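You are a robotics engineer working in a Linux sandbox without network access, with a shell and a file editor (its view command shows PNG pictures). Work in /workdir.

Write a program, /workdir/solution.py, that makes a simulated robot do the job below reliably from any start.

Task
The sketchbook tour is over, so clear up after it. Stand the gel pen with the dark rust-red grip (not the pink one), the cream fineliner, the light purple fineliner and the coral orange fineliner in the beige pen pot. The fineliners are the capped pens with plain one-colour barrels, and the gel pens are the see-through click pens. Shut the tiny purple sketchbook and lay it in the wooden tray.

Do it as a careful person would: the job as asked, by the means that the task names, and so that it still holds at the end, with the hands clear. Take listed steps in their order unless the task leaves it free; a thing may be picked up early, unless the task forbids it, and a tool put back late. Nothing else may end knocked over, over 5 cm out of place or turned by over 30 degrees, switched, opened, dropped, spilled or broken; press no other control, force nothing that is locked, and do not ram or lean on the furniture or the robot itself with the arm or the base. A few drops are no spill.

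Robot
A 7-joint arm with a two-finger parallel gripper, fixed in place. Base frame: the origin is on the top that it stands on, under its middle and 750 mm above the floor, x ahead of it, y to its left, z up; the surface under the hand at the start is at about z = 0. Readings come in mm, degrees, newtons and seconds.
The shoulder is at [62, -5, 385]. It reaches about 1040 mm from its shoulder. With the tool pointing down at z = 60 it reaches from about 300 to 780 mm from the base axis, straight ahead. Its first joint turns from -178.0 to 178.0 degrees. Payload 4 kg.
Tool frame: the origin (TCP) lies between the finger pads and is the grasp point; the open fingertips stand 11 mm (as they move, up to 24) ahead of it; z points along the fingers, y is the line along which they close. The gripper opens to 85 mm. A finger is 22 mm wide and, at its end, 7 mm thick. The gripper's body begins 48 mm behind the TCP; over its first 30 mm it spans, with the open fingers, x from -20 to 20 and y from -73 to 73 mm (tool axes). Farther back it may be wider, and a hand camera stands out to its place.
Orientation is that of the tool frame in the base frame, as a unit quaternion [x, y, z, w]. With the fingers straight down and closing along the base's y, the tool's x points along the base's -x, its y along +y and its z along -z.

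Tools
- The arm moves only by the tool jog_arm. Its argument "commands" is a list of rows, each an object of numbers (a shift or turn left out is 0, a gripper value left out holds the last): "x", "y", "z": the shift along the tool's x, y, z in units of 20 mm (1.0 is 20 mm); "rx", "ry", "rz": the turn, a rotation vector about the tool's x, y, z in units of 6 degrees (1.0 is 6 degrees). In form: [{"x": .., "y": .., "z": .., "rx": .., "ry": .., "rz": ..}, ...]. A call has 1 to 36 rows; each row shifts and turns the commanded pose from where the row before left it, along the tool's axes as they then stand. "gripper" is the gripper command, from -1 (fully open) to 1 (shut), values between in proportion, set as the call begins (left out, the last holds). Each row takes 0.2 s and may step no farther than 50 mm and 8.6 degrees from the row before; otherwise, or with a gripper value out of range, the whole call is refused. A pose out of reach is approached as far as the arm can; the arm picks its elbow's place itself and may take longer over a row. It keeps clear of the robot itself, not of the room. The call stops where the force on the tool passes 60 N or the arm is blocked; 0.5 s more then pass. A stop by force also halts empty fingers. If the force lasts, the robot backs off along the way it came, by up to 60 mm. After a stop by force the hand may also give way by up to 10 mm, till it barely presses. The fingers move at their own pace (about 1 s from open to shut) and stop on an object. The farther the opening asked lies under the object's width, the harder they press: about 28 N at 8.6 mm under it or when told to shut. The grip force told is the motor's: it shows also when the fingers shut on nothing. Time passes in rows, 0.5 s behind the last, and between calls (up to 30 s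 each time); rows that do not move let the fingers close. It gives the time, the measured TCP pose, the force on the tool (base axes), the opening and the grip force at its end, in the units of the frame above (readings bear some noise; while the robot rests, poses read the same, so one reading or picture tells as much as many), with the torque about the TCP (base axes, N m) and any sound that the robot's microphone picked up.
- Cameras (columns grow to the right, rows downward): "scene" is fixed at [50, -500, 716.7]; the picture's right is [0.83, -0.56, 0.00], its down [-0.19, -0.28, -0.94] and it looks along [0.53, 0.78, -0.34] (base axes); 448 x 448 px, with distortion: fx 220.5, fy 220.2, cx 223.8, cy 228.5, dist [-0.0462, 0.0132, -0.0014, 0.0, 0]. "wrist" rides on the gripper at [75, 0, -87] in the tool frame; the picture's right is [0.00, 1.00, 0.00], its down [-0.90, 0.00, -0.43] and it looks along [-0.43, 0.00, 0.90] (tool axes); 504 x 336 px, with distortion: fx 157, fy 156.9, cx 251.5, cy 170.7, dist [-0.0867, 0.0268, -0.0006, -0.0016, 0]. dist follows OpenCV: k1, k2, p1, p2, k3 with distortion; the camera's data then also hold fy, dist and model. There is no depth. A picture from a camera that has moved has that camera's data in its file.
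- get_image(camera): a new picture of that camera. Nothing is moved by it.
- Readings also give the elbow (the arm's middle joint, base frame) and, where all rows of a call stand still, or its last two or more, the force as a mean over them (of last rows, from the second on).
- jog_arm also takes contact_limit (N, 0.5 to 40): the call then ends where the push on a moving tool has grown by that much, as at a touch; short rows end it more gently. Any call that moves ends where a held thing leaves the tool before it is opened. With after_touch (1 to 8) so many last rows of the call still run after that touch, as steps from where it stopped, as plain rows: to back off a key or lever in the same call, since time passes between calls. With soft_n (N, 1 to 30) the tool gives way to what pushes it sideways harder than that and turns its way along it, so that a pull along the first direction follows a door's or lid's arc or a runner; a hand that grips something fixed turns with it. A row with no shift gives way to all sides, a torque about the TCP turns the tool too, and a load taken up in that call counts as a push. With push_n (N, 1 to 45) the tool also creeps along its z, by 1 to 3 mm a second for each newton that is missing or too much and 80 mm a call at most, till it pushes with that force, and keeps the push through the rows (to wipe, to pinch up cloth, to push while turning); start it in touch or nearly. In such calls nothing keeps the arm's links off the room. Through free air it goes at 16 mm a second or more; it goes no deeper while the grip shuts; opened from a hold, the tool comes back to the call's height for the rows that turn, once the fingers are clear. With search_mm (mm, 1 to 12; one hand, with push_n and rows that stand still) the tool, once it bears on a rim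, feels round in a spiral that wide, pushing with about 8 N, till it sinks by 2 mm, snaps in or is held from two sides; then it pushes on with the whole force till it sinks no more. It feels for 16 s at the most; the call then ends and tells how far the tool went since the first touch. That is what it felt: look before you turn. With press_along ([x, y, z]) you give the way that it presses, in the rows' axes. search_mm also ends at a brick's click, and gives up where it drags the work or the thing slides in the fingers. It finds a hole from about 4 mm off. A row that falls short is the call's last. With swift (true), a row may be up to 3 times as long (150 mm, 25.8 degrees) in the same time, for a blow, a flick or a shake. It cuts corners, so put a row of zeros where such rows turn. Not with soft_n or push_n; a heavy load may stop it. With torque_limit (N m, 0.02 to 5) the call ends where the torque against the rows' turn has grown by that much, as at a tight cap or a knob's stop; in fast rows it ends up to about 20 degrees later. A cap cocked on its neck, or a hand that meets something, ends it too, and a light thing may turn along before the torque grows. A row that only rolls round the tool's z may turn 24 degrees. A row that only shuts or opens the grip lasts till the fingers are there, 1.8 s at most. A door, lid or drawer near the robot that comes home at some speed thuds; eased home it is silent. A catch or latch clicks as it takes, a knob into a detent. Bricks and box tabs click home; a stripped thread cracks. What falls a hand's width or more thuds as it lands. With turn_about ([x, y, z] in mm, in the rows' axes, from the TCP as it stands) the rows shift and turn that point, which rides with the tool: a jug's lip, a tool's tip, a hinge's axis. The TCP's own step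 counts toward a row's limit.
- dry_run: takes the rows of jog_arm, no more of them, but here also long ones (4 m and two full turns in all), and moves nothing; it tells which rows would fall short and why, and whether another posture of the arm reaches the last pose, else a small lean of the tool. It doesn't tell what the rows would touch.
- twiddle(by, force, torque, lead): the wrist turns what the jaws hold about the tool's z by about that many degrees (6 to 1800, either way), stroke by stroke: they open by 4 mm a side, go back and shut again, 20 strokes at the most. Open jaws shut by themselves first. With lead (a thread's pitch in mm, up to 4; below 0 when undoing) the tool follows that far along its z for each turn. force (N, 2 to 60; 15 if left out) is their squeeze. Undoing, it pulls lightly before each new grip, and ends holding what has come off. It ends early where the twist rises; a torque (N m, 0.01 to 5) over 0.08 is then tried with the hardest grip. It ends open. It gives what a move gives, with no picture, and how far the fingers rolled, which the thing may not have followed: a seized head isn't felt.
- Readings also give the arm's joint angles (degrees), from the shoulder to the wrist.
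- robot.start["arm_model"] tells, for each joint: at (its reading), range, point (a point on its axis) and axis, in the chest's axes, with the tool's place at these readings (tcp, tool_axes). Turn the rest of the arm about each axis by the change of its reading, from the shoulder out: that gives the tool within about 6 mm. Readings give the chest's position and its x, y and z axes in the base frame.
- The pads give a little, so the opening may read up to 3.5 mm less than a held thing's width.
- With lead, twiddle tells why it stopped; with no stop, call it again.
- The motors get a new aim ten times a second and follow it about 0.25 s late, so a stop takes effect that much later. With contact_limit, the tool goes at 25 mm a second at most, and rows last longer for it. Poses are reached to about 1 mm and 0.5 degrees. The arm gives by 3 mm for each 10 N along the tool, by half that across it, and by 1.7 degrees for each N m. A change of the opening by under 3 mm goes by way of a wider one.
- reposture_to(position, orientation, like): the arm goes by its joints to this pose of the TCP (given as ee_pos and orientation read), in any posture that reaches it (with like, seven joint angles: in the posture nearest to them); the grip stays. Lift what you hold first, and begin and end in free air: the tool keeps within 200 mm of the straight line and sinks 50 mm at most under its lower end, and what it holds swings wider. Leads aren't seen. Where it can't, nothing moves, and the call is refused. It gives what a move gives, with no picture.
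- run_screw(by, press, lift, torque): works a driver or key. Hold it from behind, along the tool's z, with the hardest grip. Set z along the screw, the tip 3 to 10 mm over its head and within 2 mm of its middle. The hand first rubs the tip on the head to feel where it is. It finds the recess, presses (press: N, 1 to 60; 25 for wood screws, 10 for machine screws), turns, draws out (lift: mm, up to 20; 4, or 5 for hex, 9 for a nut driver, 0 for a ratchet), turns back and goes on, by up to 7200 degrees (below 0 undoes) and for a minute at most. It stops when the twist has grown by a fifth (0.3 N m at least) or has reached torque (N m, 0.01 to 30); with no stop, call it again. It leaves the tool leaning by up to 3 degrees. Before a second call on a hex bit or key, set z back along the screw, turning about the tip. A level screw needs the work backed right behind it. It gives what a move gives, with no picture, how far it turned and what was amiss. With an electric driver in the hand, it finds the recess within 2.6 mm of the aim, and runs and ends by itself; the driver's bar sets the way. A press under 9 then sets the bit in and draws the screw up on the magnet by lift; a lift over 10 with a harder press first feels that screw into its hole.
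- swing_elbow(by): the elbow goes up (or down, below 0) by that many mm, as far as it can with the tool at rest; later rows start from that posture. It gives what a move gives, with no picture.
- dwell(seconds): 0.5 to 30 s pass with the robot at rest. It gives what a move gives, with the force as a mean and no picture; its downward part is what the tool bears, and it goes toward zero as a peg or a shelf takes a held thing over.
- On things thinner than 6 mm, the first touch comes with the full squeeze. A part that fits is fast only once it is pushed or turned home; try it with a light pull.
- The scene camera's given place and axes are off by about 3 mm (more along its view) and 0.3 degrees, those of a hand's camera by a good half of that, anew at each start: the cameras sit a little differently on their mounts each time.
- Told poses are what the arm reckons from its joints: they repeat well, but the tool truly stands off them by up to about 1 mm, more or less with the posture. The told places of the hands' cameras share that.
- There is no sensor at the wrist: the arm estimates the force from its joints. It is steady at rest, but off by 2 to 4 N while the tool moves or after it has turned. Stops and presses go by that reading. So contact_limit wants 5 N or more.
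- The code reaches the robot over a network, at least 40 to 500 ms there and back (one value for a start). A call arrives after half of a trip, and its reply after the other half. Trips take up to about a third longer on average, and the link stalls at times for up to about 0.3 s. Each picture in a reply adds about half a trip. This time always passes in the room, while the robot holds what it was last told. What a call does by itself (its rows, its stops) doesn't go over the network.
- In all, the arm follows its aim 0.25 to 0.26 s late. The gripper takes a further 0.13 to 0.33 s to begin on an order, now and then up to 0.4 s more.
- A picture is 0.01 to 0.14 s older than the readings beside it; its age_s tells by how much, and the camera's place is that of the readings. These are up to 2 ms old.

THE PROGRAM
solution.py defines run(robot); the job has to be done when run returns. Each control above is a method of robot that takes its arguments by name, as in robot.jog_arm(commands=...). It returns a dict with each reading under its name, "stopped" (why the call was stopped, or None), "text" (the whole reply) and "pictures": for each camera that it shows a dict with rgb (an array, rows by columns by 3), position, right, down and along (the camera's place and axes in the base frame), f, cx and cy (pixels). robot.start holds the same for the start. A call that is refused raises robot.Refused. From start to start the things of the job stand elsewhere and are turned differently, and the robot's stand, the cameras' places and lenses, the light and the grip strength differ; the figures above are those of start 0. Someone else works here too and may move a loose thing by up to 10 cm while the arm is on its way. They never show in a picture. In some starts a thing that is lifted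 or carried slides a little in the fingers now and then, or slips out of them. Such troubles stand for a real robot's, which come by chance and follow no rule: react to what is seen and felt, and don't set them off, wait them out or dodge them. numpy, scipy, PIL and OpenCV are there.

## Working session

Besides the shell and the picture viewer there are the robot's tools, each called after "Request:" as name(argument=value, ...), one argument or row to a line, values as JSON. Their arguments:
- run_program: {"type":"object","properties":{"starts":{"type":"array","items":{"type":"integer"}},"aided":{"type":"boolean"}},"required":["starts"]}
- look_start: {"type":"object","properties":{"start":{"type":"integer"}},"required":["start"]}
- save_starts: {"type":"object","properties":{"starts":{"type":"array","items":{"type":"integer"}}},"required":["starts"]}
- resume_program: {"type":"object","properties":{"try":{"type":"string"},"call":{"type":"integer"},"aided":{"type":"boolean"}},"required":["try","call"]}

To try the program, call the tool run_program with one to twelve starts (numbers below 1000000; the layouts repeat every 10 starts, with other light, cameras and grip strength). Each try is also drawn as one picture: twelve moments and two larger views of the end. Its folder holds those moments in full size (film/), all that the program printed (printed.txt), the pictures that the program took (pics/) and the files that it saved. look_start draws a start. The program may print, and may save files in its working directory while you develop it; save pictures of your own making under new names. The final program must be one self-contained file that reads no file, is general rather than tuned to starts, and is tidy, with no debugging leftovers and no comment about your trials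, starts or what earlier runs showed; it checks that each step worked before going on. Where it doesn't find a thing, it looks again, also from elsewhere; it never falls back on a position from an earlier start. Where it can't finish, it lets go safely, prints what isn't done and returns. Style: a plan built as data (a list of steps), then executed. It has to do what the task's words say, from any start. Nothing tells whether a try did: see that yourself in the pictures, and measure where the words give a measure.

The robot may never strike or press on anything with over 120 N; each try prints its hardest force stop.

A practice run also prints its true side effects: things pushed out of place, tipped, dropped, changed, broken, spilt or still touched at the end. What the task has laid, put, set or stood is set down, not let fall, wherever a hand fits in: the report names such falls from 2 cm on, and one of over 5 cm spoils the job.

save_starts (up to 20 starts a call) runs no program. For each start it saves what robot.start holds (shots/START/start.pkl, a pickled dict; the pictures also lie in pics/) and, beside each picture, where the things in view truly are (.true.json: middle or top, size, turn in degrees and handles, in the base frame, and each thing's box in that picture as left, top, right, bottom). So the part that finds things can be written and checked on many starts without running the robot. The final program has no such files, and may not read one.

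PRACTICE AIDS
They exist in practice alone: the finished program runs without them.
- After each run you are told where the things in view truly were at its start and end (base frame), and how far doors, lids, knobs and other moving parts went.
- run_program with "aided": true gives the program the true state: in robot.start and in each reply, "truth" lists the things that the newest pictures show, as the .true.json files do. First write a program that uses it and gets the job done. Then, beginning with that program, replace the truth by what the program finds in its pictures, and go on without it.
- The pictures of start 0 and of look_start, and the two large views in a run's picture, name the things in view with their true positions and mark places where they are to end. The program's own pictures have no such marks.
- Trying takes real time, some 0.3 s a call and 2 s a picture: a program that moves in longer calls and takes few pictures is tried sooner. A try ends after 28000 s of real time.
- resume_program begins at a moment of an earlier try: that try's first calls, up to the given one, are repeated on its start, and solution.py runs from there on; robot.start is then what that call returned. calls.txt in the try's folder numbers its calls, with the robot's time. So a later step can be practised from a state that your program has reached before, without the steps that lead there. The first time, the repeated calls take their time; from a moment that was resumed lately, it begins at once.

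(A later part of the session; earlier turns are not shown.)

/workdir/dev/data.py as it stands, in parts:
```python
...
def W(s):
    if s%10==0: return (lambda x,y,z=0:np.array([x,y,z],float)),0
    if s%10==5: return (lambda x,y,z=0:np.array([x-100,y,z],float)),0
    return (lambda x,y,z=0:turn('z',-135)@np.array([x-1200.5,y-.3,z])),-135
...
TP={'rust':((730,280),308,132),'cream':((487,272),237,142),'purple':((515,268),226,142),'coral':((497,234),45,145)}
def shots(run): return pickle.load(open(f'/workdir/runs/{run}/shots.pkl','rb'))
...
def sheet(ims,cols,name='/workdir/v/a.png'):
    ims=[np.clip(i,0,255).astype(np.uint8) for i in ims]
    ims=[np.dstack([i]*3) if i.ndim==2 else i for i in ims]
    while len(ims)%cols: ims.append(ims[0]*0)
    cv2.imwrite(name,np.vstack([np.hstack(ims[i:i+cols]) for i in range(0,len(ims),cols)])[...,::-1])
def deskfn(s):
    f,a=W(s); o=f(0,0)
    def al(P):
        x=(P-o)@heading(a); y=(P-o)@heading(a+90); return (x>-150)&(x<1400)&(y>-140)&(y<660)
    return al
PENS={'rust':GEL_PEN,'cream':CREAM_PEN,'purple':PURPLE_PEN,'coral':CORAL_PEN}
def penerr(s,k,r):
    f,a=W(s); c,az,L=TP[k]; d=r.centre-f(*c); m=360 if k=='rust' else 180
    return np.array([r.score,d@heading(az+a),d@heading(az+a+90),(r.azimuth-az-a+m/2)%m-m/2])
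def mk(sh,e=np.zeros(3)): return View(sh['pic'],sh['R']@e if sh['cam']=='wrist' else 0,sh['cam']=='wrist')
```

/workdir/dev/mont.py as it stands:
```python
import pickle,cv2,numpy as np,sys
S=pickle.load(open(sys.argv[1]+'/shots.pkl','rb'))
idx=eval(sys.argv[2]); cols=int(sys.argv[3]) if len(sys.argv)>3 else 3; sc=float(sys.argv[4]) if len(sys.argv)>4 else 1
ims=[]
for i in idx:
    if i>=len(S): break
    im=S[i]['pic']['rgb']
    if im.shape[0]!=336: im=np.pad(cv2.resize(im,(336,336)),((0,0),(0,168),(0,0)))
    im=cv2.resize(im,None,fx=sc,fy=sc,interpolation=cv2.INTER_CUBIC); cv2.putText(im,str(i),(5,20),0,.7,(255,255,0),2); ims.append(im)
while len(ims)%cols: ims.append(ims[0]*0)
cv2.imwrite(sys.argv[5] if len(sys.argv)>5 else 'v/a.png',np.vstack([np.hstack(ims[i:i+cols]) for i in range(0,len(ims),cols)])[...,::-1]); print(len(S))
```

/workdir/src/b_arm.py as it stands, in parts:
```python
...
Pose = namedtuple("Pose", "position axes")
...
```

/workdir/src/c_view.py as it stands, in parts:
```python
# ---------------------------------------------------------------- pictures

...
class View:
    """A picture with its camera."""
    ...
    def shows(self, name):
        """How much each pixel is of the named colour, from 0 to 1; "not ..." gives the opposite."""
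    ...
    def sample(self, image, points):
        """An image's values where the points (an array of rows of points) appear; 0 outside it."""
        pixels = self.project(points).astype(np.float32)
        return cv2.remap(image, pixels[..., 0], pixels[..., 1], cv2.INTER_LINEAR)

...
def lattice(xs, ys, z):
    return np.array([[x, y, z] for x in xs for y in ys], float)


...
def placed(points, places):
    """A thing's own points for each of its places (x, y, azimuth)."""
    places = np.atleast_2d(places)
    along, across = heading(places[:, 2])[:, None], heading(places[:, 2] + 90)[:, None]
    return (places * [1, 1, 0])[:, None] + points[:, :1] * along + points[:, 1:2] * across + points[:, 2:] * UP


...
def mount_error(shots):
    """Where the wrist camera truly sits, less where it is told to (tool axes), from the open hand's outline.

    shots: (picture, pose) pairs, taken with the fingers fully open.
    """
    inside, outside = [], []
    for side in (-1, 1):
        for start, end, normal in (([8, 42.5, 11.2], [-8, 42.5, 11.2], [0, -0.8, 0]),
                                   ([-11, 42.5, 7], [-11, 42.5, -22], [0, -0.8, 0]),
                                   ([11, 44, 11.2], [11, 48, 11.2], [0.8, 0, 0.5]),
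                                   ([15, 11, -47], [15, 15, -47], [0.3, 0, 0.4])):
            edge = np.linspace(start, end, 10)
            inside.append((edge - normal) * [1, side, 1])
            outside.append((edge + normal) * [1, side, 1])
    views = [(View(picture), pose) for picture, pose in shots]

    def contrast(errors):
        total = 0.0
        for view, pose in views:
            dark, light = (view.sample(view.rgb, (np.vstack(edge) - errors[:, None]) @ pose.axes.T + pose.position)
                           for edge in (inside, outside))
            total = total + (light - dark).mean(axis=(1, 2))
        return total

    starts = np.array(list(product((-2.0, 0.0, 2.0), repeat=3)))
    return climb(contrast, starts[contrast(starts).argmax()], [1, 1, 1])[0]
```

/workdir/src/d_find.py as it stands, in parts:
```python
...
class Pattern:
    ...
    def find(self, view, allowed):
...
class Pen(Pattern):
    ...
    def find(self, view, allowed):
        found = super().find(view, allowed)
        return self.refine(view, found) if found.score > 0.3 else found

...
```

```bash
cd /workdir && python dev/mont.py runs/004_start3 "range(9)" 3 1 v/a.png && python dev/mont.py runs/003_start10 "range(2,20)" 4 0.8 v/b.png
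```

```text
9
46
```

View /workdir/v/a.png

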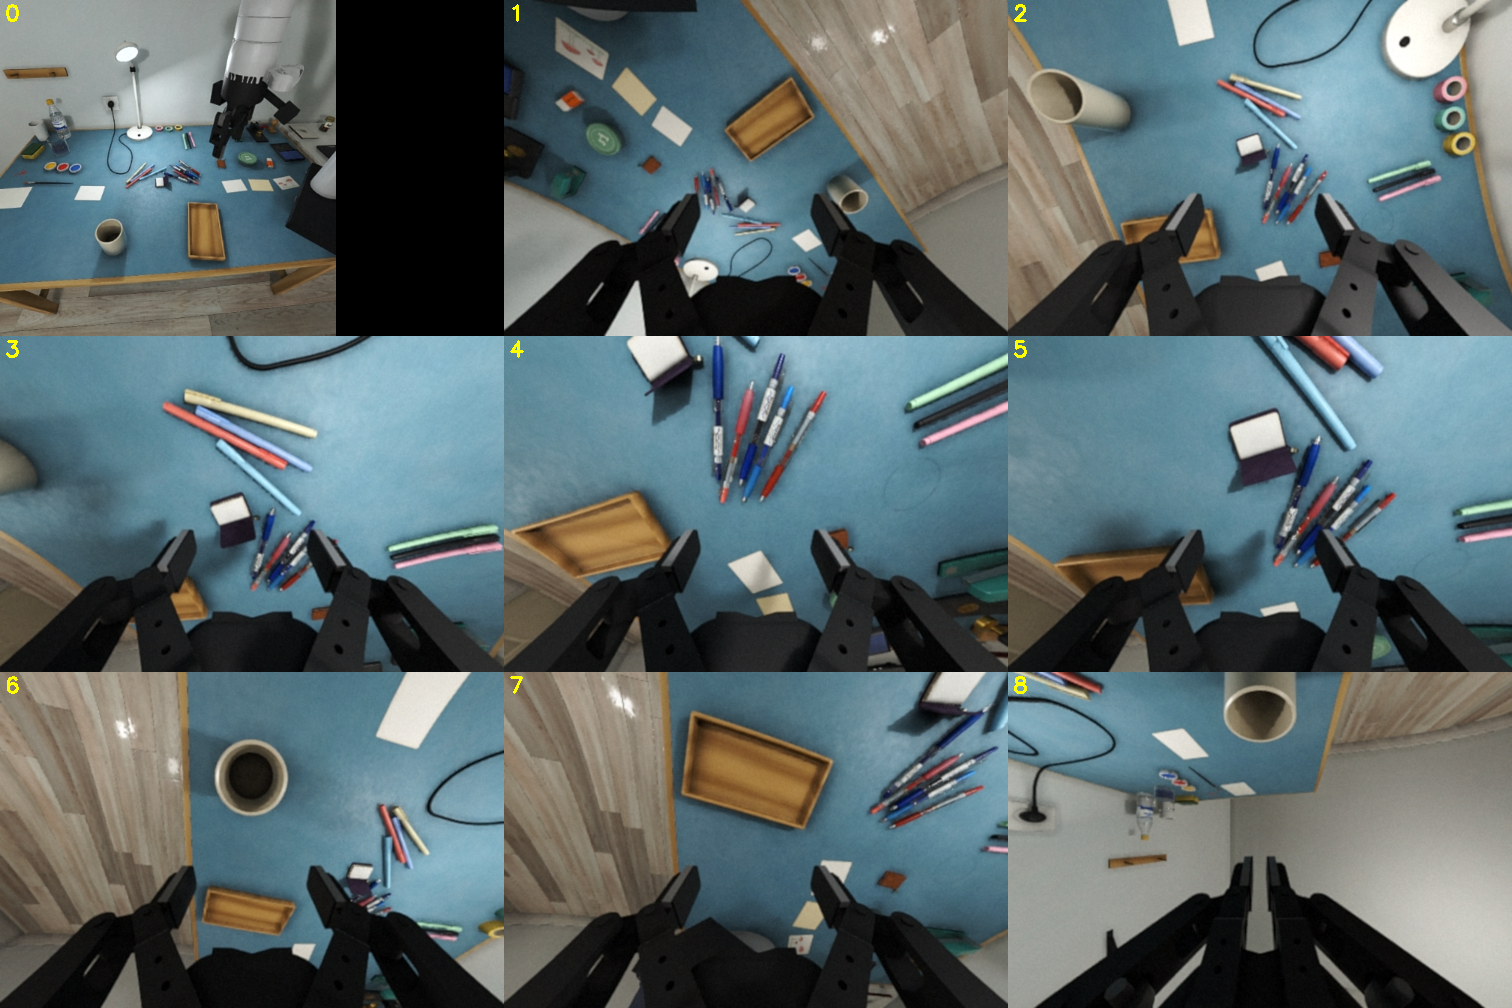

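View /workdir/v/b.png

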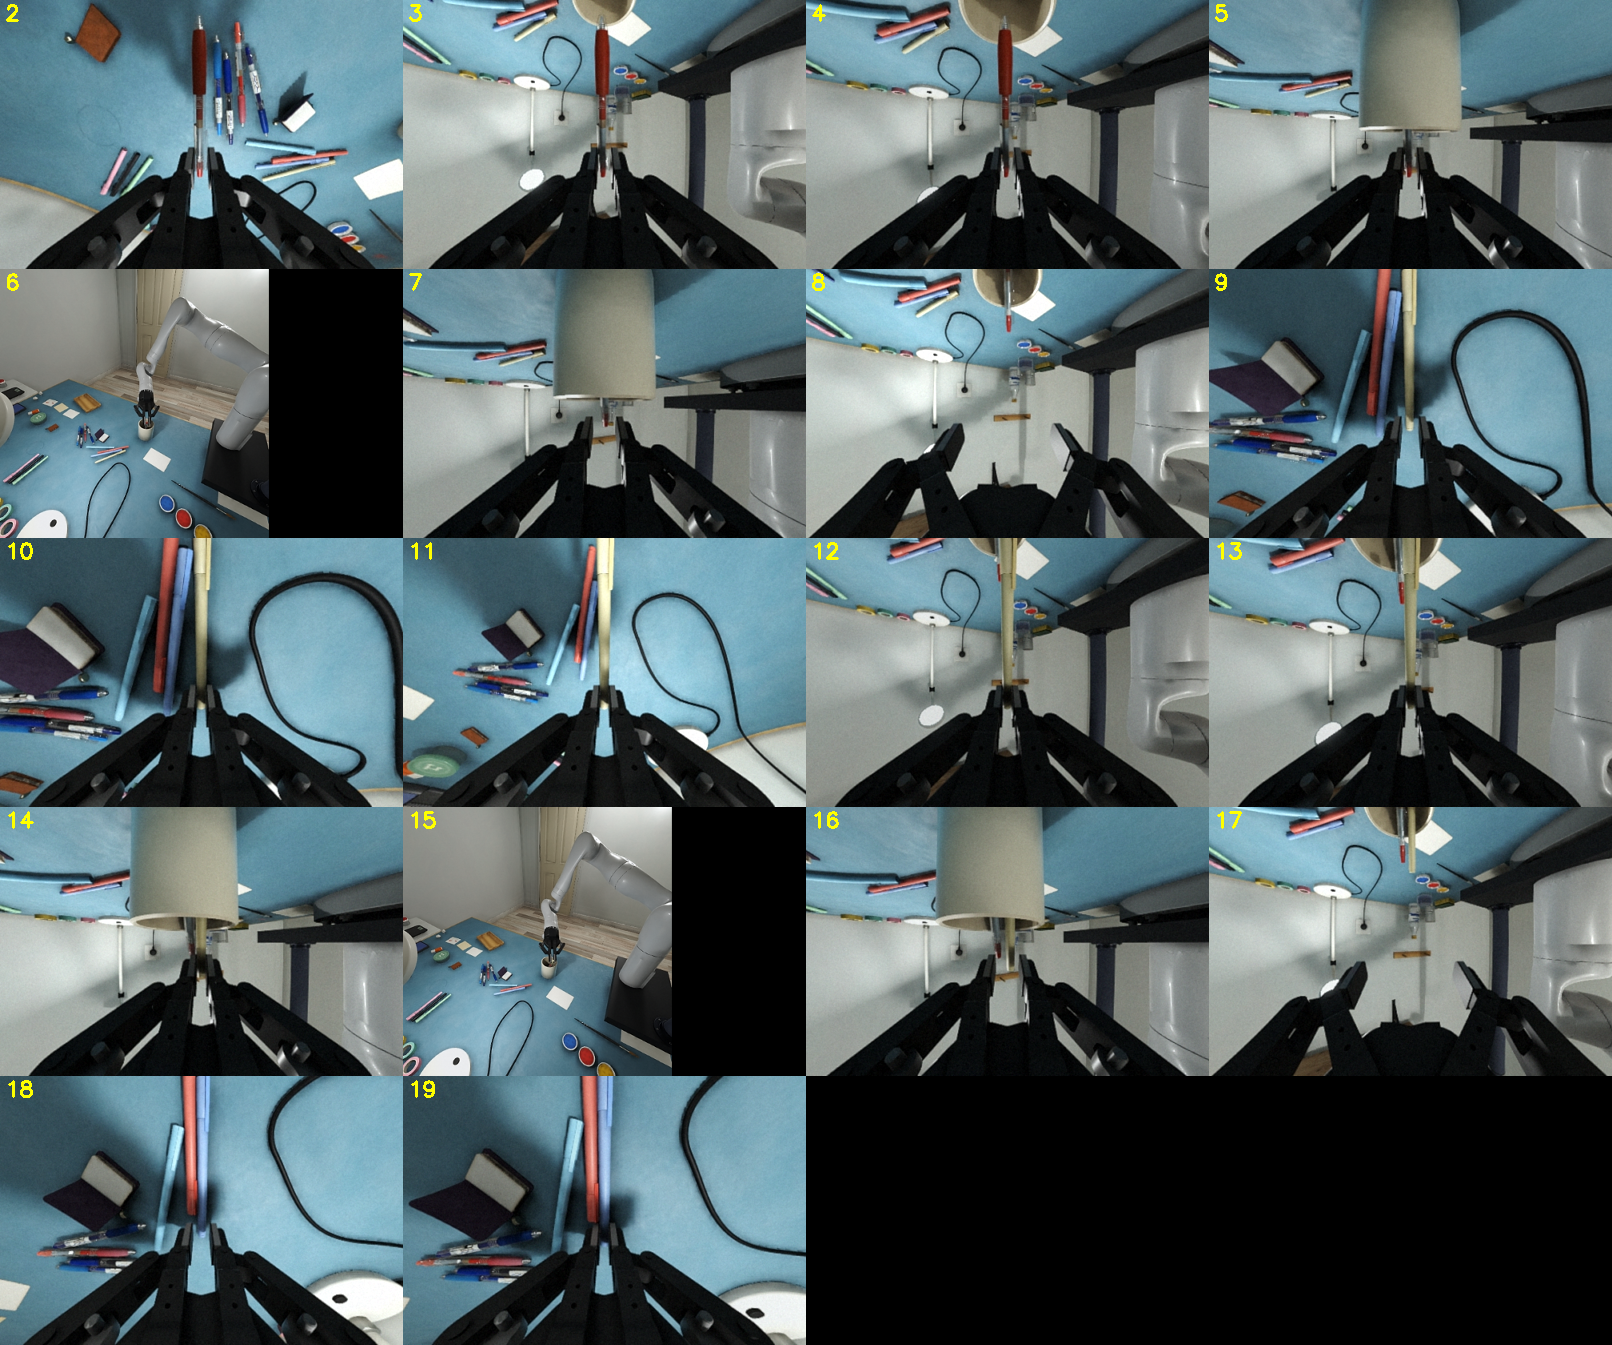

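```bash
cd /workdir && cat > /tmp/t1.py <<'E'
exec(open('/workdir/dev/data.py').read())
for s in range(10):
    S=shots(f'004_start{s}'); sh=S[3]; v=View(sh['pic'])
    print(s, sh['R'].T@(v.eye-sh['p']), (v.axes@sh['R']).ravel().round(3).tolist(), v.focal, v.middle, v.lens.round(3), sh['w'])
ims=[]
for s in (0,3,5,7):
    S=shots(f'004_start{s}'); im=S[4]['pic']['rgb'][180:290,160:345]
    im=(255*(im/255.)**0.6).astype(np.uint8)
    ims.append(cv2.resize(im,None,fx=4.5,fy=4.5,interpolation=cv2.INTER_CUBIC))
sheet(ims,2)
E
python /tmp/t1.py
```

```text
0 [ 75.56  -0.6  -88.31] [0.0, 1.0, -0.001, -0.902, -0.0, -0.431, -0.431, 0.001, 0.902] [157.  156.9] [251.5 170.7] [-0.09  0.03 -0.   -0.    0.  ] 85.1
1 [ 75.3   -0.92 -88.13] [0.003, 1.0, 0.0, -0.902, 0.003, -0.432, -0.432, 0.001, 0.902] [157.  156.9] [251.5 170.7] [-0.09  0.03 -0.   -0.    0.  ] 85.1
2 [ 75.05  -0.56 -88.11] [-0.001, 1.0, 0.002, -0.903, -0.0, -0.43, -0.43, -0.002, 0.903] [157.  156.9] [251.5 170.7] [-0.09  0.03 -0.   -0.    0.  ] 85.2
3 [ 75.39  -0.36 -88.23] [0.001, 1.0, -0.001, -0.903, -0.0, -0.43, -0.43, 0.001, 0.903] [157.  156.9] [251.5 170.7] [-0.09  0.03 -0.   -0.    0.  ] 85.1
4 [ 75.57   0.14 -88.62] [0.002, 1.0, -0.0, -0.903, 0.002, -0.43, -0.43, 0.001, 0.903] [157.  156.9] [251.5 170.7] [-0.09  0.03 -0.   -0.    0.  ] 85.3
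5 [ 75.36  -0.5  -88.15] [-0.002, 1.0, -0.001, -0.903, -0.002, -0.43, -0.43, -0.0, 0.903] [157.  156.9] [251.5 170.7] [-0.09  0.03 -0.   -0.    0.  ] 85.3
6 [ 75.4   -0.45 -87.86] [-0.002, 1.0, 0.001, -0.902, -0.001, -0.431, -0.431, -0.001, 0.902] [157.  156.9] [251.5 170.7] [-0.09  0.03 -0.   -0.    0.  ] 85.2
7 [ 74.59   0.24 -88.49] [0.0, 1.0, 0.001, -0.903, 0.001, -0.429, -0.429, -0.001, 0.903] [157.  156.9] [251.5 170.7] [-0.09  0.03 -0.   -0.    0.  ] 85.0
8 [ 75.06   0.22 -88.39] [0.002, 1.0, -0.002, -0.904, 0.001, -0.428, -0.428, 0.002, 0.904] [157.  156.9] [251.5 170.7] [-0.09  0.03 -0.   -0.    0.  ] 85.0
9 [ 74.37   0.38 -88.16] [-0.0, 1.0, 0.002, -0.902, 0.0, -0.432, -0.432, -0.002, 0.902] [157.  156.9] [251.5 170.7] [-0.09  0.03 -0.   -0.    0.  ] 85.0
```

View /workdir/v/a.png

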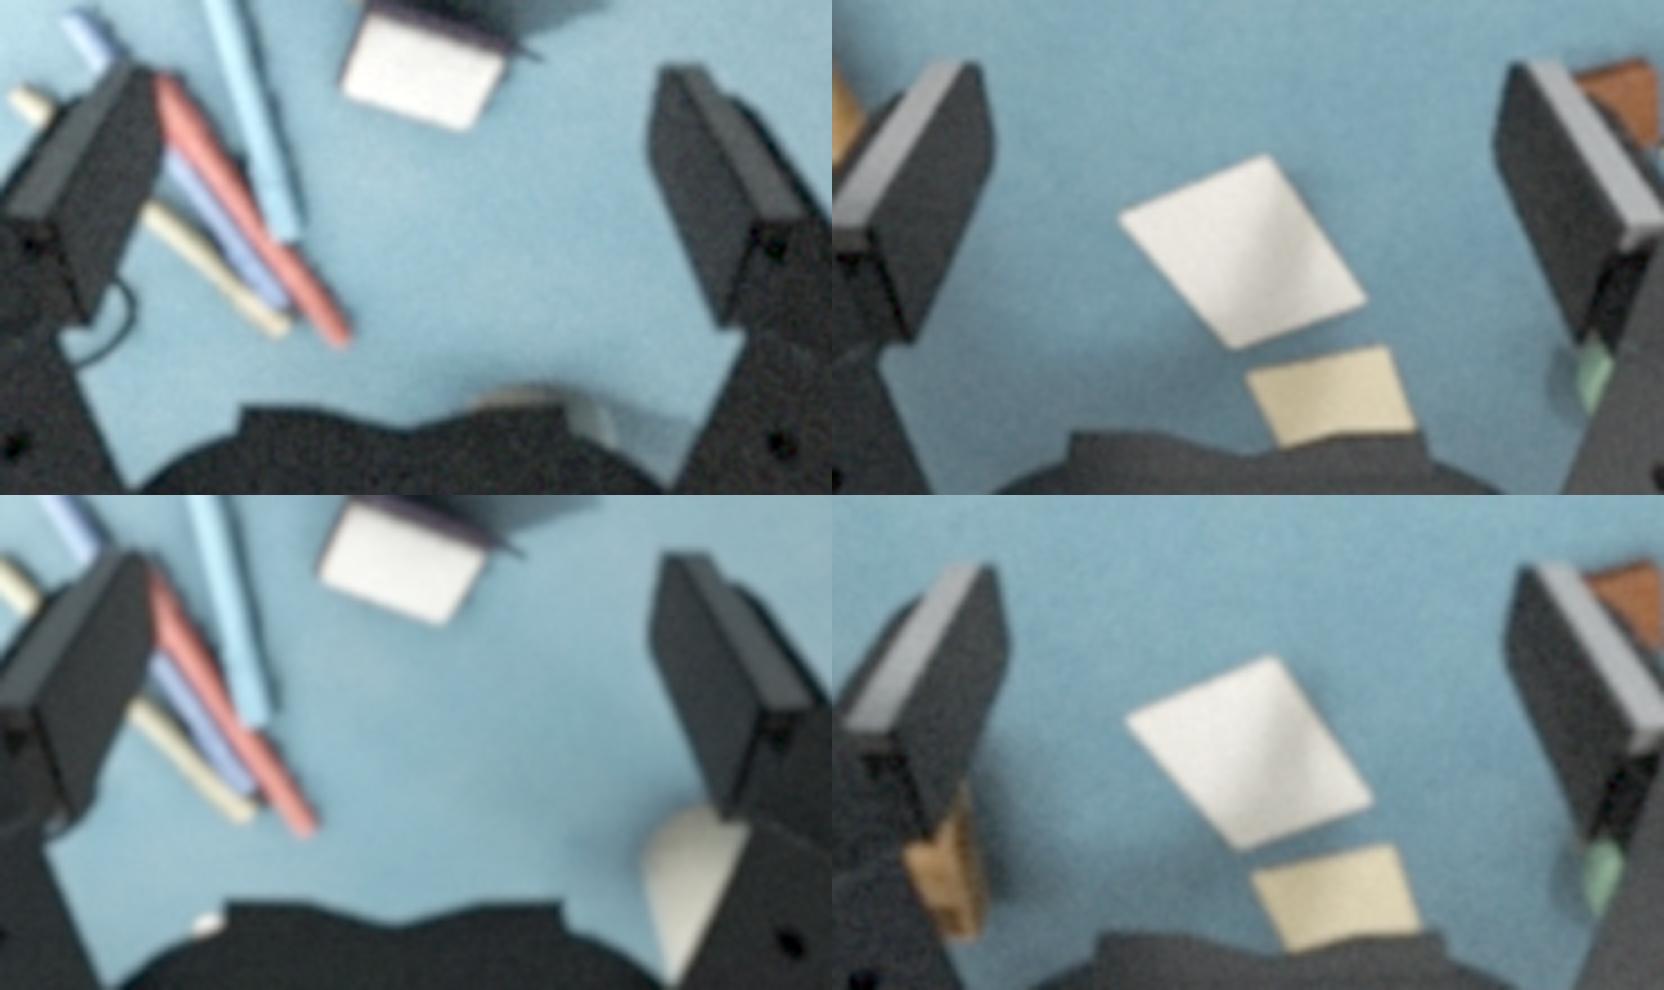

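```bash
cd /workdir && cat > /tmp/t1.py <<'E'
exec(open('/workdir/dev/data.py').read())
ims=[sh['pic']['rgb'].astype(float) for s in range(10) for sh in shots(f'004_start{s}')[1:8]]
ims+=[pickle.load(open(f'shots/{s}/start.pkl','rb'))['pictures']['wrist']['rgb'].astype(float) for s in range(10,20) for _ in range(3)]
M=np.mean(ims,0).mean(2)
pic=dict(shots('004_start0')[3]['pic']); pic.update(position=[75.2,0,-88.2],right=[0,1,0],down=[-.9026,0,-.4305],along=[-.4305,0,.9026])
v=View(pic)
def ray(c,r):
    K=np.array([[157,0,251.5],[0,156.9,170.7],[0,0,1]]); u=cv2.undistortPoints(np.array([[[c,r]]],float),K,v.lens)[0,0]
    return np.r_[u,1]@v.axes
def hit(c,r,ax,val): d=ray(c,r); return v.eye+d*(val-v.eye[ax])/d[ax]
def edge_c(r,c0,c1):
    g=np.abs(np.diff(M[r,c0:c1])); g=np.maximum(g-.25*g.max(),0); return c0+.5+(g*np.arange(len(g))).sum()/g.sum()
def edge_r(c,r0,r1):
    g=np.abs(np.diff(M[r0:r1,c])); g=np.maximum(g-.25*g.max(),0); return r0+.5+(g*np.arange(len(g))).sum()/g.sum()
for r in (198,202,206,210,218,226,234,242,248):
    c0=int(np.interp(r,[195,212,255],[194,197,178]))
    a=edge_c(r,c0-5,c0+7); b=edge_c(r,503-c0-6,503-c0+6); h=(b-a)/2
    print(r,round(a,1),round(b,1),round((a+b)/2,1),hit(251.3+h,r,1,42.55))
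for c in (186,189,192,311,314,317): r=edge_r(c,188,199); print(c,r,hit(c,r,0,11))
for c in (218,222,226,277,281,285): r=edge_r(c,262,282); print(c,r,hit(c,r,2,-48))
for r in (275,276,277): a=edge_c(r,205,220); b=edge_c(r,283,298); print(r,a,b,hit(251.3+(b-a)/2,r,2,-48))
E
python /tmp/t1.py
```

```text
198 195.0 306.9 250.9 [ 5.58 42.55  9.33]
202 195.9 305.8 250.8 [ 1.52 42.55  9.74]
206 196.6 304.9 250.8 [-2.4  42.55  9.78]
210 197.2 304.4 250.8 [-5.99 42.55  9.27]
218 196.3 305.8 251.1 [-9.82 42.55  4.28]
226 192.6 309.5 251.0 [-9.45 42.55 -4.59]
234 189.3 313.0 251.1 [ -9.5   42.55 -12.07]
242 185.7 316.6 251.1 [ -9.26  42.55 -19.01]
248 182.7 318.7 250.7 [ -9.38  42.55 -23.52]
186 193.9306939245609 [ 11.   -47.99   6.78]
189 193.81627986738312 [ 11.   -45.8    6.97]
192 193.92067307692307 [ 11.   -43.52   6.87]
311 193.86039614541957 [11.   43.7   6.87]
314 194.82476877358175 [11.   45.5   5.58]
317 194.26002051106744 [11.   48.01  6.26]
218 270.89981671248853 [  8.2  -14.36 -48.  ]
222 271.4794957354248 [  7.82 -12.67 -48.  ]
226 271.32524540502754 [  7.97 -10.93 -48.  ]
277 272.47663493291697 [  7.02  11.12 -48.  ]
281 272.00332515671846 [  7.33  12.84 -48.  ]
285 273.1791073072965 [  6.38  14.69 -48.  ]
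275 211.2001582012185 288.2840440165062 [  4.89  17.01 -48.  ]
276 210.8730203223546 289.7618320610687 [  4.09  17.51 -48.  ]
277 211.3624693860316 291.27867989116123 [  3.29  17.85 -48.  ]
```

```bash
cd /workdir && python - <<'E'
p='src/c_view.py'; t=open(p).read()
a=t.index("        for start, end, normal in (([8, 42.5"); b=t.index("            edge = np.linspace")
t=t[:a]+'''        for start, end, normal in (([7, 42.5, 9.5], [-7, 42.5, 9.5], [0, -0.8, 0]),
                                   ([-9.5, 42.5, 4], [-9.5, 42.5, -22], [0, -0.8, 0]),
                                   ([9.7, 43, 9.5], [9.7, 47, 9.5], [0.7, 0, 0.4]),
                                   ([7.5, 10.5, -48], [7.5, 14.5, -48], [0.4, 0, 0.4])):
'''+t[b:]
open(p,'w').write(t)
E
cat > /tmp/t1.py <<'E'
exec(open('/workdir/dev/data.py').read())
E={}
R0=[];R1=[]
for s in range(10):
    S=shots(f'004_start{s}')
    sh=[(x['pic'],Pose(x['p'],x['R'])) for x in S[1:8]]
    e=mount_error(sh); E[s]=e
    print(s,e,'|',mount_error(sh[:1]),mount_error(sh[:2]),mount_error(sh[:3]),mount_error(sh[4:]))
    for k,i in (('rust',4),('cream',3),('purple',3),('coral',3)):
        R0.append(penerr(s,k,PENS[k].find(mk(S[i]),deskfn(s)))); R1.append(penerr(s,k,PENS[k].find(mk(S[i],e),deskfn(s))))
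R0=np.array(R0).reshape(10,4,4);R1=np.array(R1).reshape(10,4,4)
print(np.mean(list(E.values()),0))
for s in range(10): print(s,'across raw',R0[s,:,2],'cal',R1[s,:,2],'along raw',R0[s,:,1],'cal',R1[s,:,1],'ang',R1[s,:,3])
pickle.dump(E,open('dev/E.pkl','wb'))
print(S[3]['truth'][:3])
E
python /tmp/t1.py
```

```text
0 [ 0.62  1.69 -1.69] | [ 1.12  0.44 -1.94] [ 1.12  1.31 -2.38] [ 0.94  1.56 -2.06] [ 0.56  1.88 -1.69]
1 [ 0.31 -0.44  2.25] | [-0.19 -1.75  2.19] [ 0.12 -1.    2.  ] [ 0.31 -0.75  1.94] [ 0.5  -0.44  2.38]
2 [ 0.    0.56 -1.25] | [-0.12 -0.19 -1.  ] [-0.38  0.06 -0.94] [-0.25  0.25 -1.  ] [-0.06  0.69 -1.25]
3 [-2.06  0.12  2.38] | [-1.69  0.19  2.56] [-1.69  0.19  2.19] [-1.88  0.19  2.38] [-2.31 -0.06  2.5 ]
4 [ 0.69 -1.69  0.44] | [ 1.19 -1.94  0.31] [ 0.94 -1.62  0.38] [ 0.81 -1.62  0.44] [ 0.62 -1.88  0.44]
5 [-1.75  2.12  0.  ] | [-1.25  1.56 -0.62] [-1.56  1.62 -0.69] [-1.62  1.88 -0.38] [-1.81  2.25  0.06]
6 [-0.31  0.5  -0.12] | [-0.12 -0.44  0.  ] [ 0.12  0.12 -0.31] [ 0.    0.31 -0.31] [-0.94  0.44  0.25]
7 [ 0.   -1.94  2.19] | [-0.62 -1.94  1.88] [-0.38 -1.94  2.  ] [-0.25 -2.    2.25] [ 0.12 -1.94  2.25]
8 [ 1.5   1.69 -1.62] | [ 1.88  2.62 -1.31] [ 1.44  2.06 -1.44] [ 1.44  1.94 -1.44] [ 1.62  1.44 -1.75]
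9 [-0.12  0.94 -1.19] | [-1.06  1.19 -1.31] [-0.56  1.25 -1.25] [-0.19  1.12 -1.19] [-0.25  1.   -1.12]
[-0.11  0.36  0.14]
0 across raw [ 2.41 -0.74 -1.92  1.78] cal [ 2.8   0.78 -0.16 -0.06] along raw [-5.89  2.16 12.29  3.57] cal [-4.63  2.58 11.89  3.28] ang [-0.48 -1.33 -2.21  0.12]
1 across raw [ 2.3  -0.21 -0.7   0.23] cal [ 1.23 -0.22 -0.87  0.52] along raw [-5.54  3.5   4.95  1.78] cal [-5.48  4.05  5.96  1.3 ] ang [-0.34 -0.5  -0.86  0.45]
2 across raw [ 0.63 -1.19 -1.9   1.48] cal [ 1.42 -1.45 -2.12  1.65] along raw [-6.35  5.26  5.5   0.42] cal [-7.16  4.74  5.45  1.38] ang [-0.12 -0.64 -0.87  0.67]
3 across raw [ 0.77 -3.27 -3.48  3.12] cal [ 1.27 -1.07 -1.72  1.51] along raw [-8.02  4.17  5.91 -0.12] cal [-6.27  3.35  5.09  1.01] ang [-0.57 -0.75 -1.18  0.22]
4 across raw [ 3.08 -0.75 -1.77  1.41] cal [ 1.16 -0.95 -1.67  1.31] along raw [-6.89  1.25  3.46  3.25] cal [-6.81  2.95  5.51  1.88] ang [-0.29 -0.39 -0.99  0.52]
5 across raw [ 4.56 -0.76 -2.47  1.84] cal [ 2.38  0.63 -0.66 -0.02] along raw [-5.72 -0.14  1.58  4.94] cal [-4.04  1.97  3.49  2.91] ang [-0.35 -0.85 -1.33  0.2 ]
6 across raw [ 0.36 -0.76 -1.15  0.47] cal [ 0.97 -0.6  -1.07  0.4 ] along raw [-6.16  5.34  5.36 -0.06] cal [-6.26  4.75  4.74  0.54] ang [-0.07 -0.16 -0.55  0.75]
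7 across raw [ 5.07 -1.21 -1.68  2.02] cal [ 2.8  -0.54 -0.94  1.35] along raw [-7.5   2.23 12.9   3.31] cal [-6.13  3.77 15.12  1.82] ang [-0.61 -1.51 -2.69  0.31]
8 across raw [ 0.47  1.42  0.47 -0.88] cal [ 1.65 -0.57 -1.54  1.05] along raw [-3.87  4.25  4.99  1.36] cal [-5.64  2.93  3.76  1.84] ang [-0.5  -0.54 -0.99  0.28]
9 across raw [ 1.21  0.17 -0.62  0.38] cal [ 2.36 -0.03 -0.87  0.58] along raw [-5.18  3.89  3.97  1.51] cal [-5.82  2.23  3.4   2.46] ang [-0.29 -0.48 -0.74  0.49]
[{'name': 'gel pen', 'centre': [531.0, 134.0, 6.0], 'size': [14.0, 11.0, 132.0], 'yaw': -97.0, 'tilt': 90, 'foot_top_z': [0.0, 12.0]}, {'name': 'pen pot', 'centre': [330.0, 414.0, 44.0], 'size': [78.0, 78.0, 88.0], 'yaw': -157.0, 'tilt': 0, 'foot_top_z': [0.0, 88.0]}, {'name': 'fineliner pen', 'centre': [696.0, 312.0, 5.0], 'size': [9.0, 9.0, 142.0], 'yaw': -168.0, 'tilt': 90, 'foot_top_z': [0.0, 10.0]}]
```

```bash
cd /workdir && cat >> dev/data.py <<'E'
try: E=pickle.load(open('/workdir/dev/E.pkl','rb'))
except Exception: pass
def strip(v,c,az,img=None,L=90,Wd=16,z=4.8,res=.33):
    al,ac=np.arange(-L,L,res),np.arange(-Wd,Wd,res)
    P=placed(lattice(al,ac,z),np.r_[c[:2],az]).reshape(len(al),-1,3).transpose(1,0,2).copy()
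    return v.sample(v.rgb if img is None else img,P)
E
cat > /tmp/t1.py <<'E'
exec(open('/workdir/dev/data.py').read())
ims=[]
for k,i in (('rust',4),('cream',3),('purple',3),('coral',3)):
  for ss in ((0,3,7),):
    for mode in (0,1):
      for s in ss:
        S=shots(f'004_start{s}'); v=mk(S[i],E[s]); f,a=W(s); c,az,L=TP[k]
        im=strip(v,f(*c),az+a,None if mode==0 else np.dstack([v.shows(PENS[k].trace)*255]*3))
        for x in (-L/2,L/2): im[:12,int((x+90)/.33)]=(255,255,0)
        im[48,::6]=(255,0,255)
        ims.append(im)
sheet(ims,3)
E
python /tmp/t1.py
```

```text
(no output)
```

View /workdir/v/a.png

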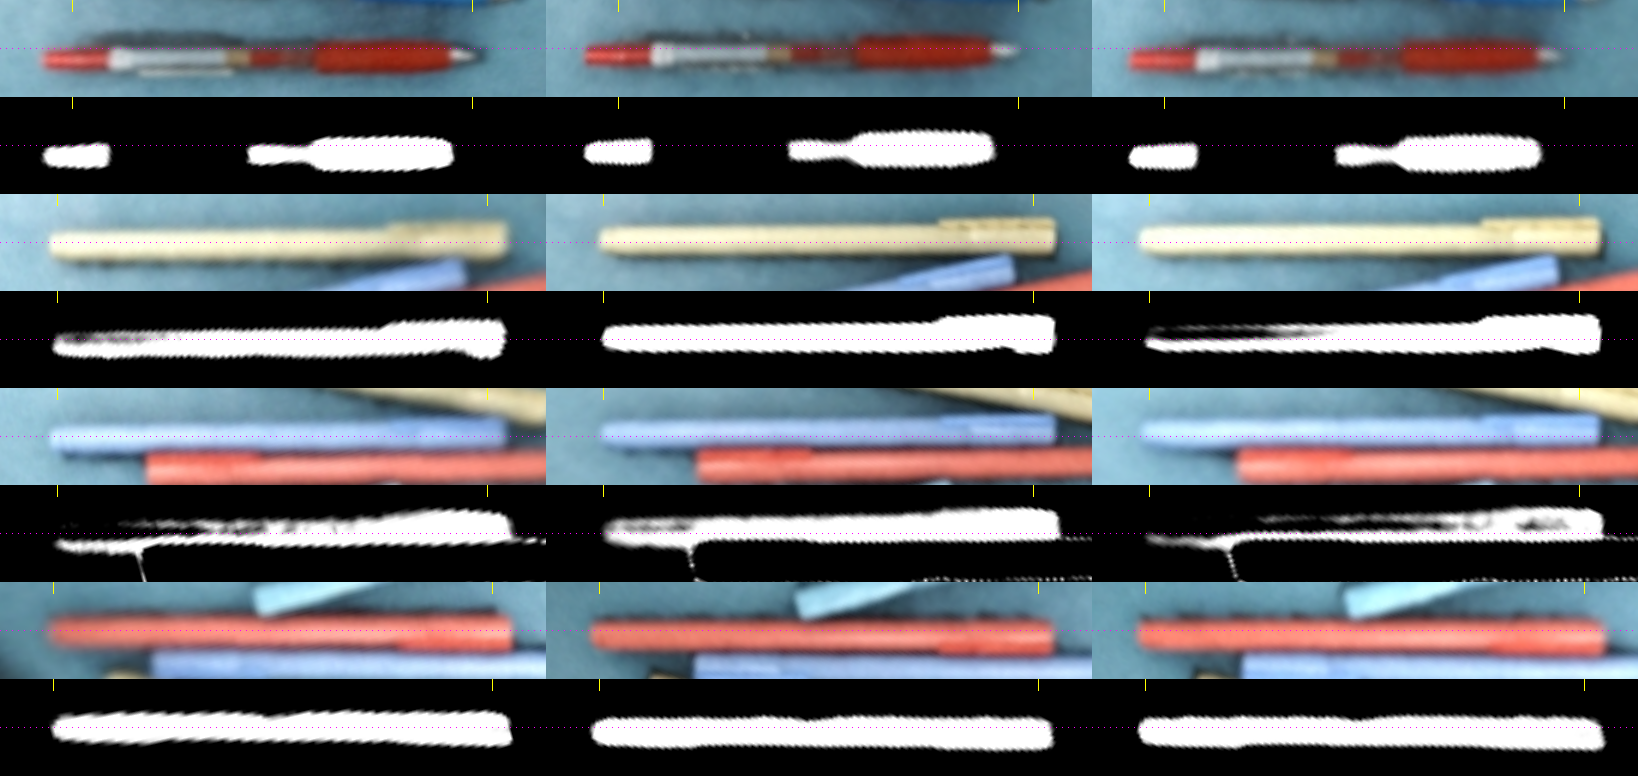

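```bash
cd /workdir && cat > /tmp/t1.py <<'E'
exec(open('/workdir/dev/data.py').read())
S=shots('004_start0'); print([t for t in S[3]['truth'] if 'finel' in t['name']])
TP['lb']=((574,250),212,142)
t=[t for t in S[3]['truth'] if 'finel' in t['name'] and 540<t['centre'][0]<620][0]; TP['lb']=(t['centre'][:2],t['yaw']+90,142)
for k in ('purple','lb','cream'):
  for s in range(10):
    S=shots(f'004_start{s}'); v=mk(S[3],E[s]); f,a=W(s); c,az,L=TP[k]
    out=[]
    for x in (-60,-20,20,55):
        P=placed(lattice(np.linspace(x-6,x+6,7),(-1,0,1),4.8),np.r_[f(*c)[:2],az+a])
        rgb=v.sample(v.rgb,P)[0].mean(0); t=v.sample(v.tone,P)[0].mean(0)
        out.append(f'{rgb.round().astype(int)} h{np.degrees(np.arctan2(t[1],t[0])):4.0f} s{np.hypot(t[0],t[1]):.2f}')
    print(k,s,' | '.join(out))
E
python /tmp/t1.py
```

```text
[{'name': 'fineliner pen', 'centre': [487.0, 272.0, 5.0], 'size': [9.0, 9.0, 142.0], 'yaw': -33.0, 'tilt': 90, 'foot_top_z': [0.0, 10.0]}, {'name': 'fineliner pen', 'centre': [515.0, 268.0, 5.0], 'size': [9.0, 9.0, 142.0], 'yaw': -44.0, 'tilt': 90, 'foot_top_z': [0.0, 10.0]}, {'name': 'fineliner pen', 'centre': [497.0, 234.0, 5.0], 'size': [9.0, 9.0, 145.0], 'yaw': 135.0, 'tilt': 90, 'foot_top_z': [0.0, 10.0]}, {'name': 'fineliner pen', 'centre': [562.0, 259.0, 5.0], 'size': [9.0, 9.0, 136.0], 'yaw': -60.0, 'tilt': 90, 'foot_top_z': [0.0, 10.0]}]
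purple 0 [211 243 255] h 161 s0.18 | [200 226 254] h 142 s0.19 | [184 215 253] h 138 s0.24 | [169 201 246] h 135 s0.28
purple 1 [176 205 241] h 141 s0.25 | [173 197 233] h 136 s0.24 | [161 189 230] h 137 s0.27 | [152 181 223] h 136 s0.29
purple 2 [173 208 240] h 144 s0.28 | [168 183 216] h 122 s0.22 | [165 190 226] h 132 s0.27 | [156 183 220] h 133 s0.28
purple 3 [177 211 248] h 141 s0.26 | [165 187 226] h 128 s0.24 | [156 183 225] h 133 s0.27 | [144 172 214] h 134 s0.29
purple 4 [164 205 247] h 142 s0.27 | [159 190 232] h 129 s0.24 | [154 189 236] h 133 s0.27 | [144 180 228] h 134 s0.29
purple 5 [178 208 237] h 140 s0.20 | [171 197 231] h 132 s0.21 | [153 182 220] h 132 s0.25 | [147 176 217] h 131 s0.27
purple 6 [167 205 243] h 139 s0.27 | [163 191 229] h 130 s0.24 | [154 187 227] h 134 s0.28 | [148 183 224] h 135 s0.29
purple 7 [193 232 254] h 156 s0.23 | [184 209 241] h 136 s0.20 | [177 208 246] h 137 s0.25 | [165 198 242] h 136 s0.28
purple 8 [150 186 223] h 139 s0.27 | [143 169 205] h 128 s0.24 | [135 165 204] h 132 s0.27 | [124 155 194] h 133 s0.29
purple 9 [173 202 237] h 139 s0.26 | [164 187 223] h 133 s0.25 | [153 180 218] h 135 s0.28 | [150 178 218] h 135 s0.30
lb 0 [179 235 253] h 166 s0.30 | [189 242 255] h 168 s0.28 | [206 253 255] h 176 s0.23 | [112 142 146] h 174 s0.15
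lb 1 [165 215 236] h 163 s0.32 | [168 217 238] h 162 s0.30 | [176 224 243] h 164 s0.29 | [171 222 243] h 163 s0.31
lb 2 [170 227 244] h 162 s0.34 | [178 232 246] h 163 s0.32 | [178 232 244] h 165 s0.32 | [173 229 243] h 164 s0.33
lb 3 [160 215 238] h 162 s0.33 | [170 224 244] h 163 s0.31 | [176 229 248] h 165 s0.30 | [172 229 249] h 164 s0.33
lb 4 [155 218 245] h 162 s0.33 | [159 219 245] h 162 s0.31 | [165 226 247] h 166 s0.31 | [161 224 247] h 165 s0.32
lb 5 [153 205 226] h 162 s0.30 | [163 214 232] h 162 s0.28 | [173 221 235] h 164 s0.25 | [ 93 123 134] h 163 s0.16
lb 6 [159 216 236] h 162 s0.31 | [155 211 233] h 161 s0.32 | [165 222 242] h 162 s0.31 | [158 218 240] h 162 s0.33
lb 7 [183 245 254] h 172 s0.32 | [187 247 254] h 173 s0.30 | [191 248 254] h 174 s0.29 | [186 248 254] h 174 s0.31
lb 8 [135 190 212] h 162 s0.33 | [142 196 216] h 162 s0.31 | [147 201 221] h 162 s0.31 | [140 197 218] h 163 s0.33
lb 9 [155 205 225] h 162 s0.33 | [158 207 226] h 162 s0.32 | [168 217 234] h 163 s0.30 | [162 215 233] h 164 s0.33
cream 0 [255 255 236] h-114 s0.08 | [254 253 221] h-102 s0.13 | [243 237 200] h -93 s0.16 | [228 220 184] h -89 s0.16
cream 1 [244 236 209] h -99 s0.12 | [238 228 195] h -94 s0.15 | [226 217 182] h -93 s0.17 | [215 205 172] h -91 s0.17
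cream 2 [239 237 202] h-110 s0.12 | [236 233 193] h-104 s0.15 | [225 219 178] h -99 s0.16 | [217 210 172] h -98 s0.16
cream 3 [245 241 208] h -99 s0.14 | [235 228 192] h -94 s0.16 | [221 214 176] h -92 s0.18 | [204 197 163] h -91 s0.17
cream 4 [242 243 213] h -89 s0.14 | [237 238 203] h -90 s0.16 | [219 220 185] h -90 s0.18 | [208 209 176] h -89 s0.17
cream 5 [233 230 203] h -86 s0.12 | [228 223 190] h -86 s0.15 | [219 214 179] h -85 s0.17 | [209 202 168] h -82 s0.18
cream 6 [233 233 200] h -93 s0.14 | [228 227 191] h -92 s0.16 | [216 214 176] h -90 s0.18 | [207 205 169] h -90 s0.17
cream 7 [255 254 236] h-116 s0.08 | [253 252 224] h-105 s0.12 | [246 243 204] h -98 s0.17 | [238 232 195] h -94 s0.16
cream 8 [215 217 188] h -92 s0.14 | [206 207 175] h -90 s0.16 | [193 193 159] h -89 s0.18 | [183 183 151] h -88 s0.18
cream 9 [242 235 202] h -98 s0.13 | [232 223 187] h -94 s0.16 | [219 210 172] h -92 s0.17 | [214 205 169] h -91 s0.17
```

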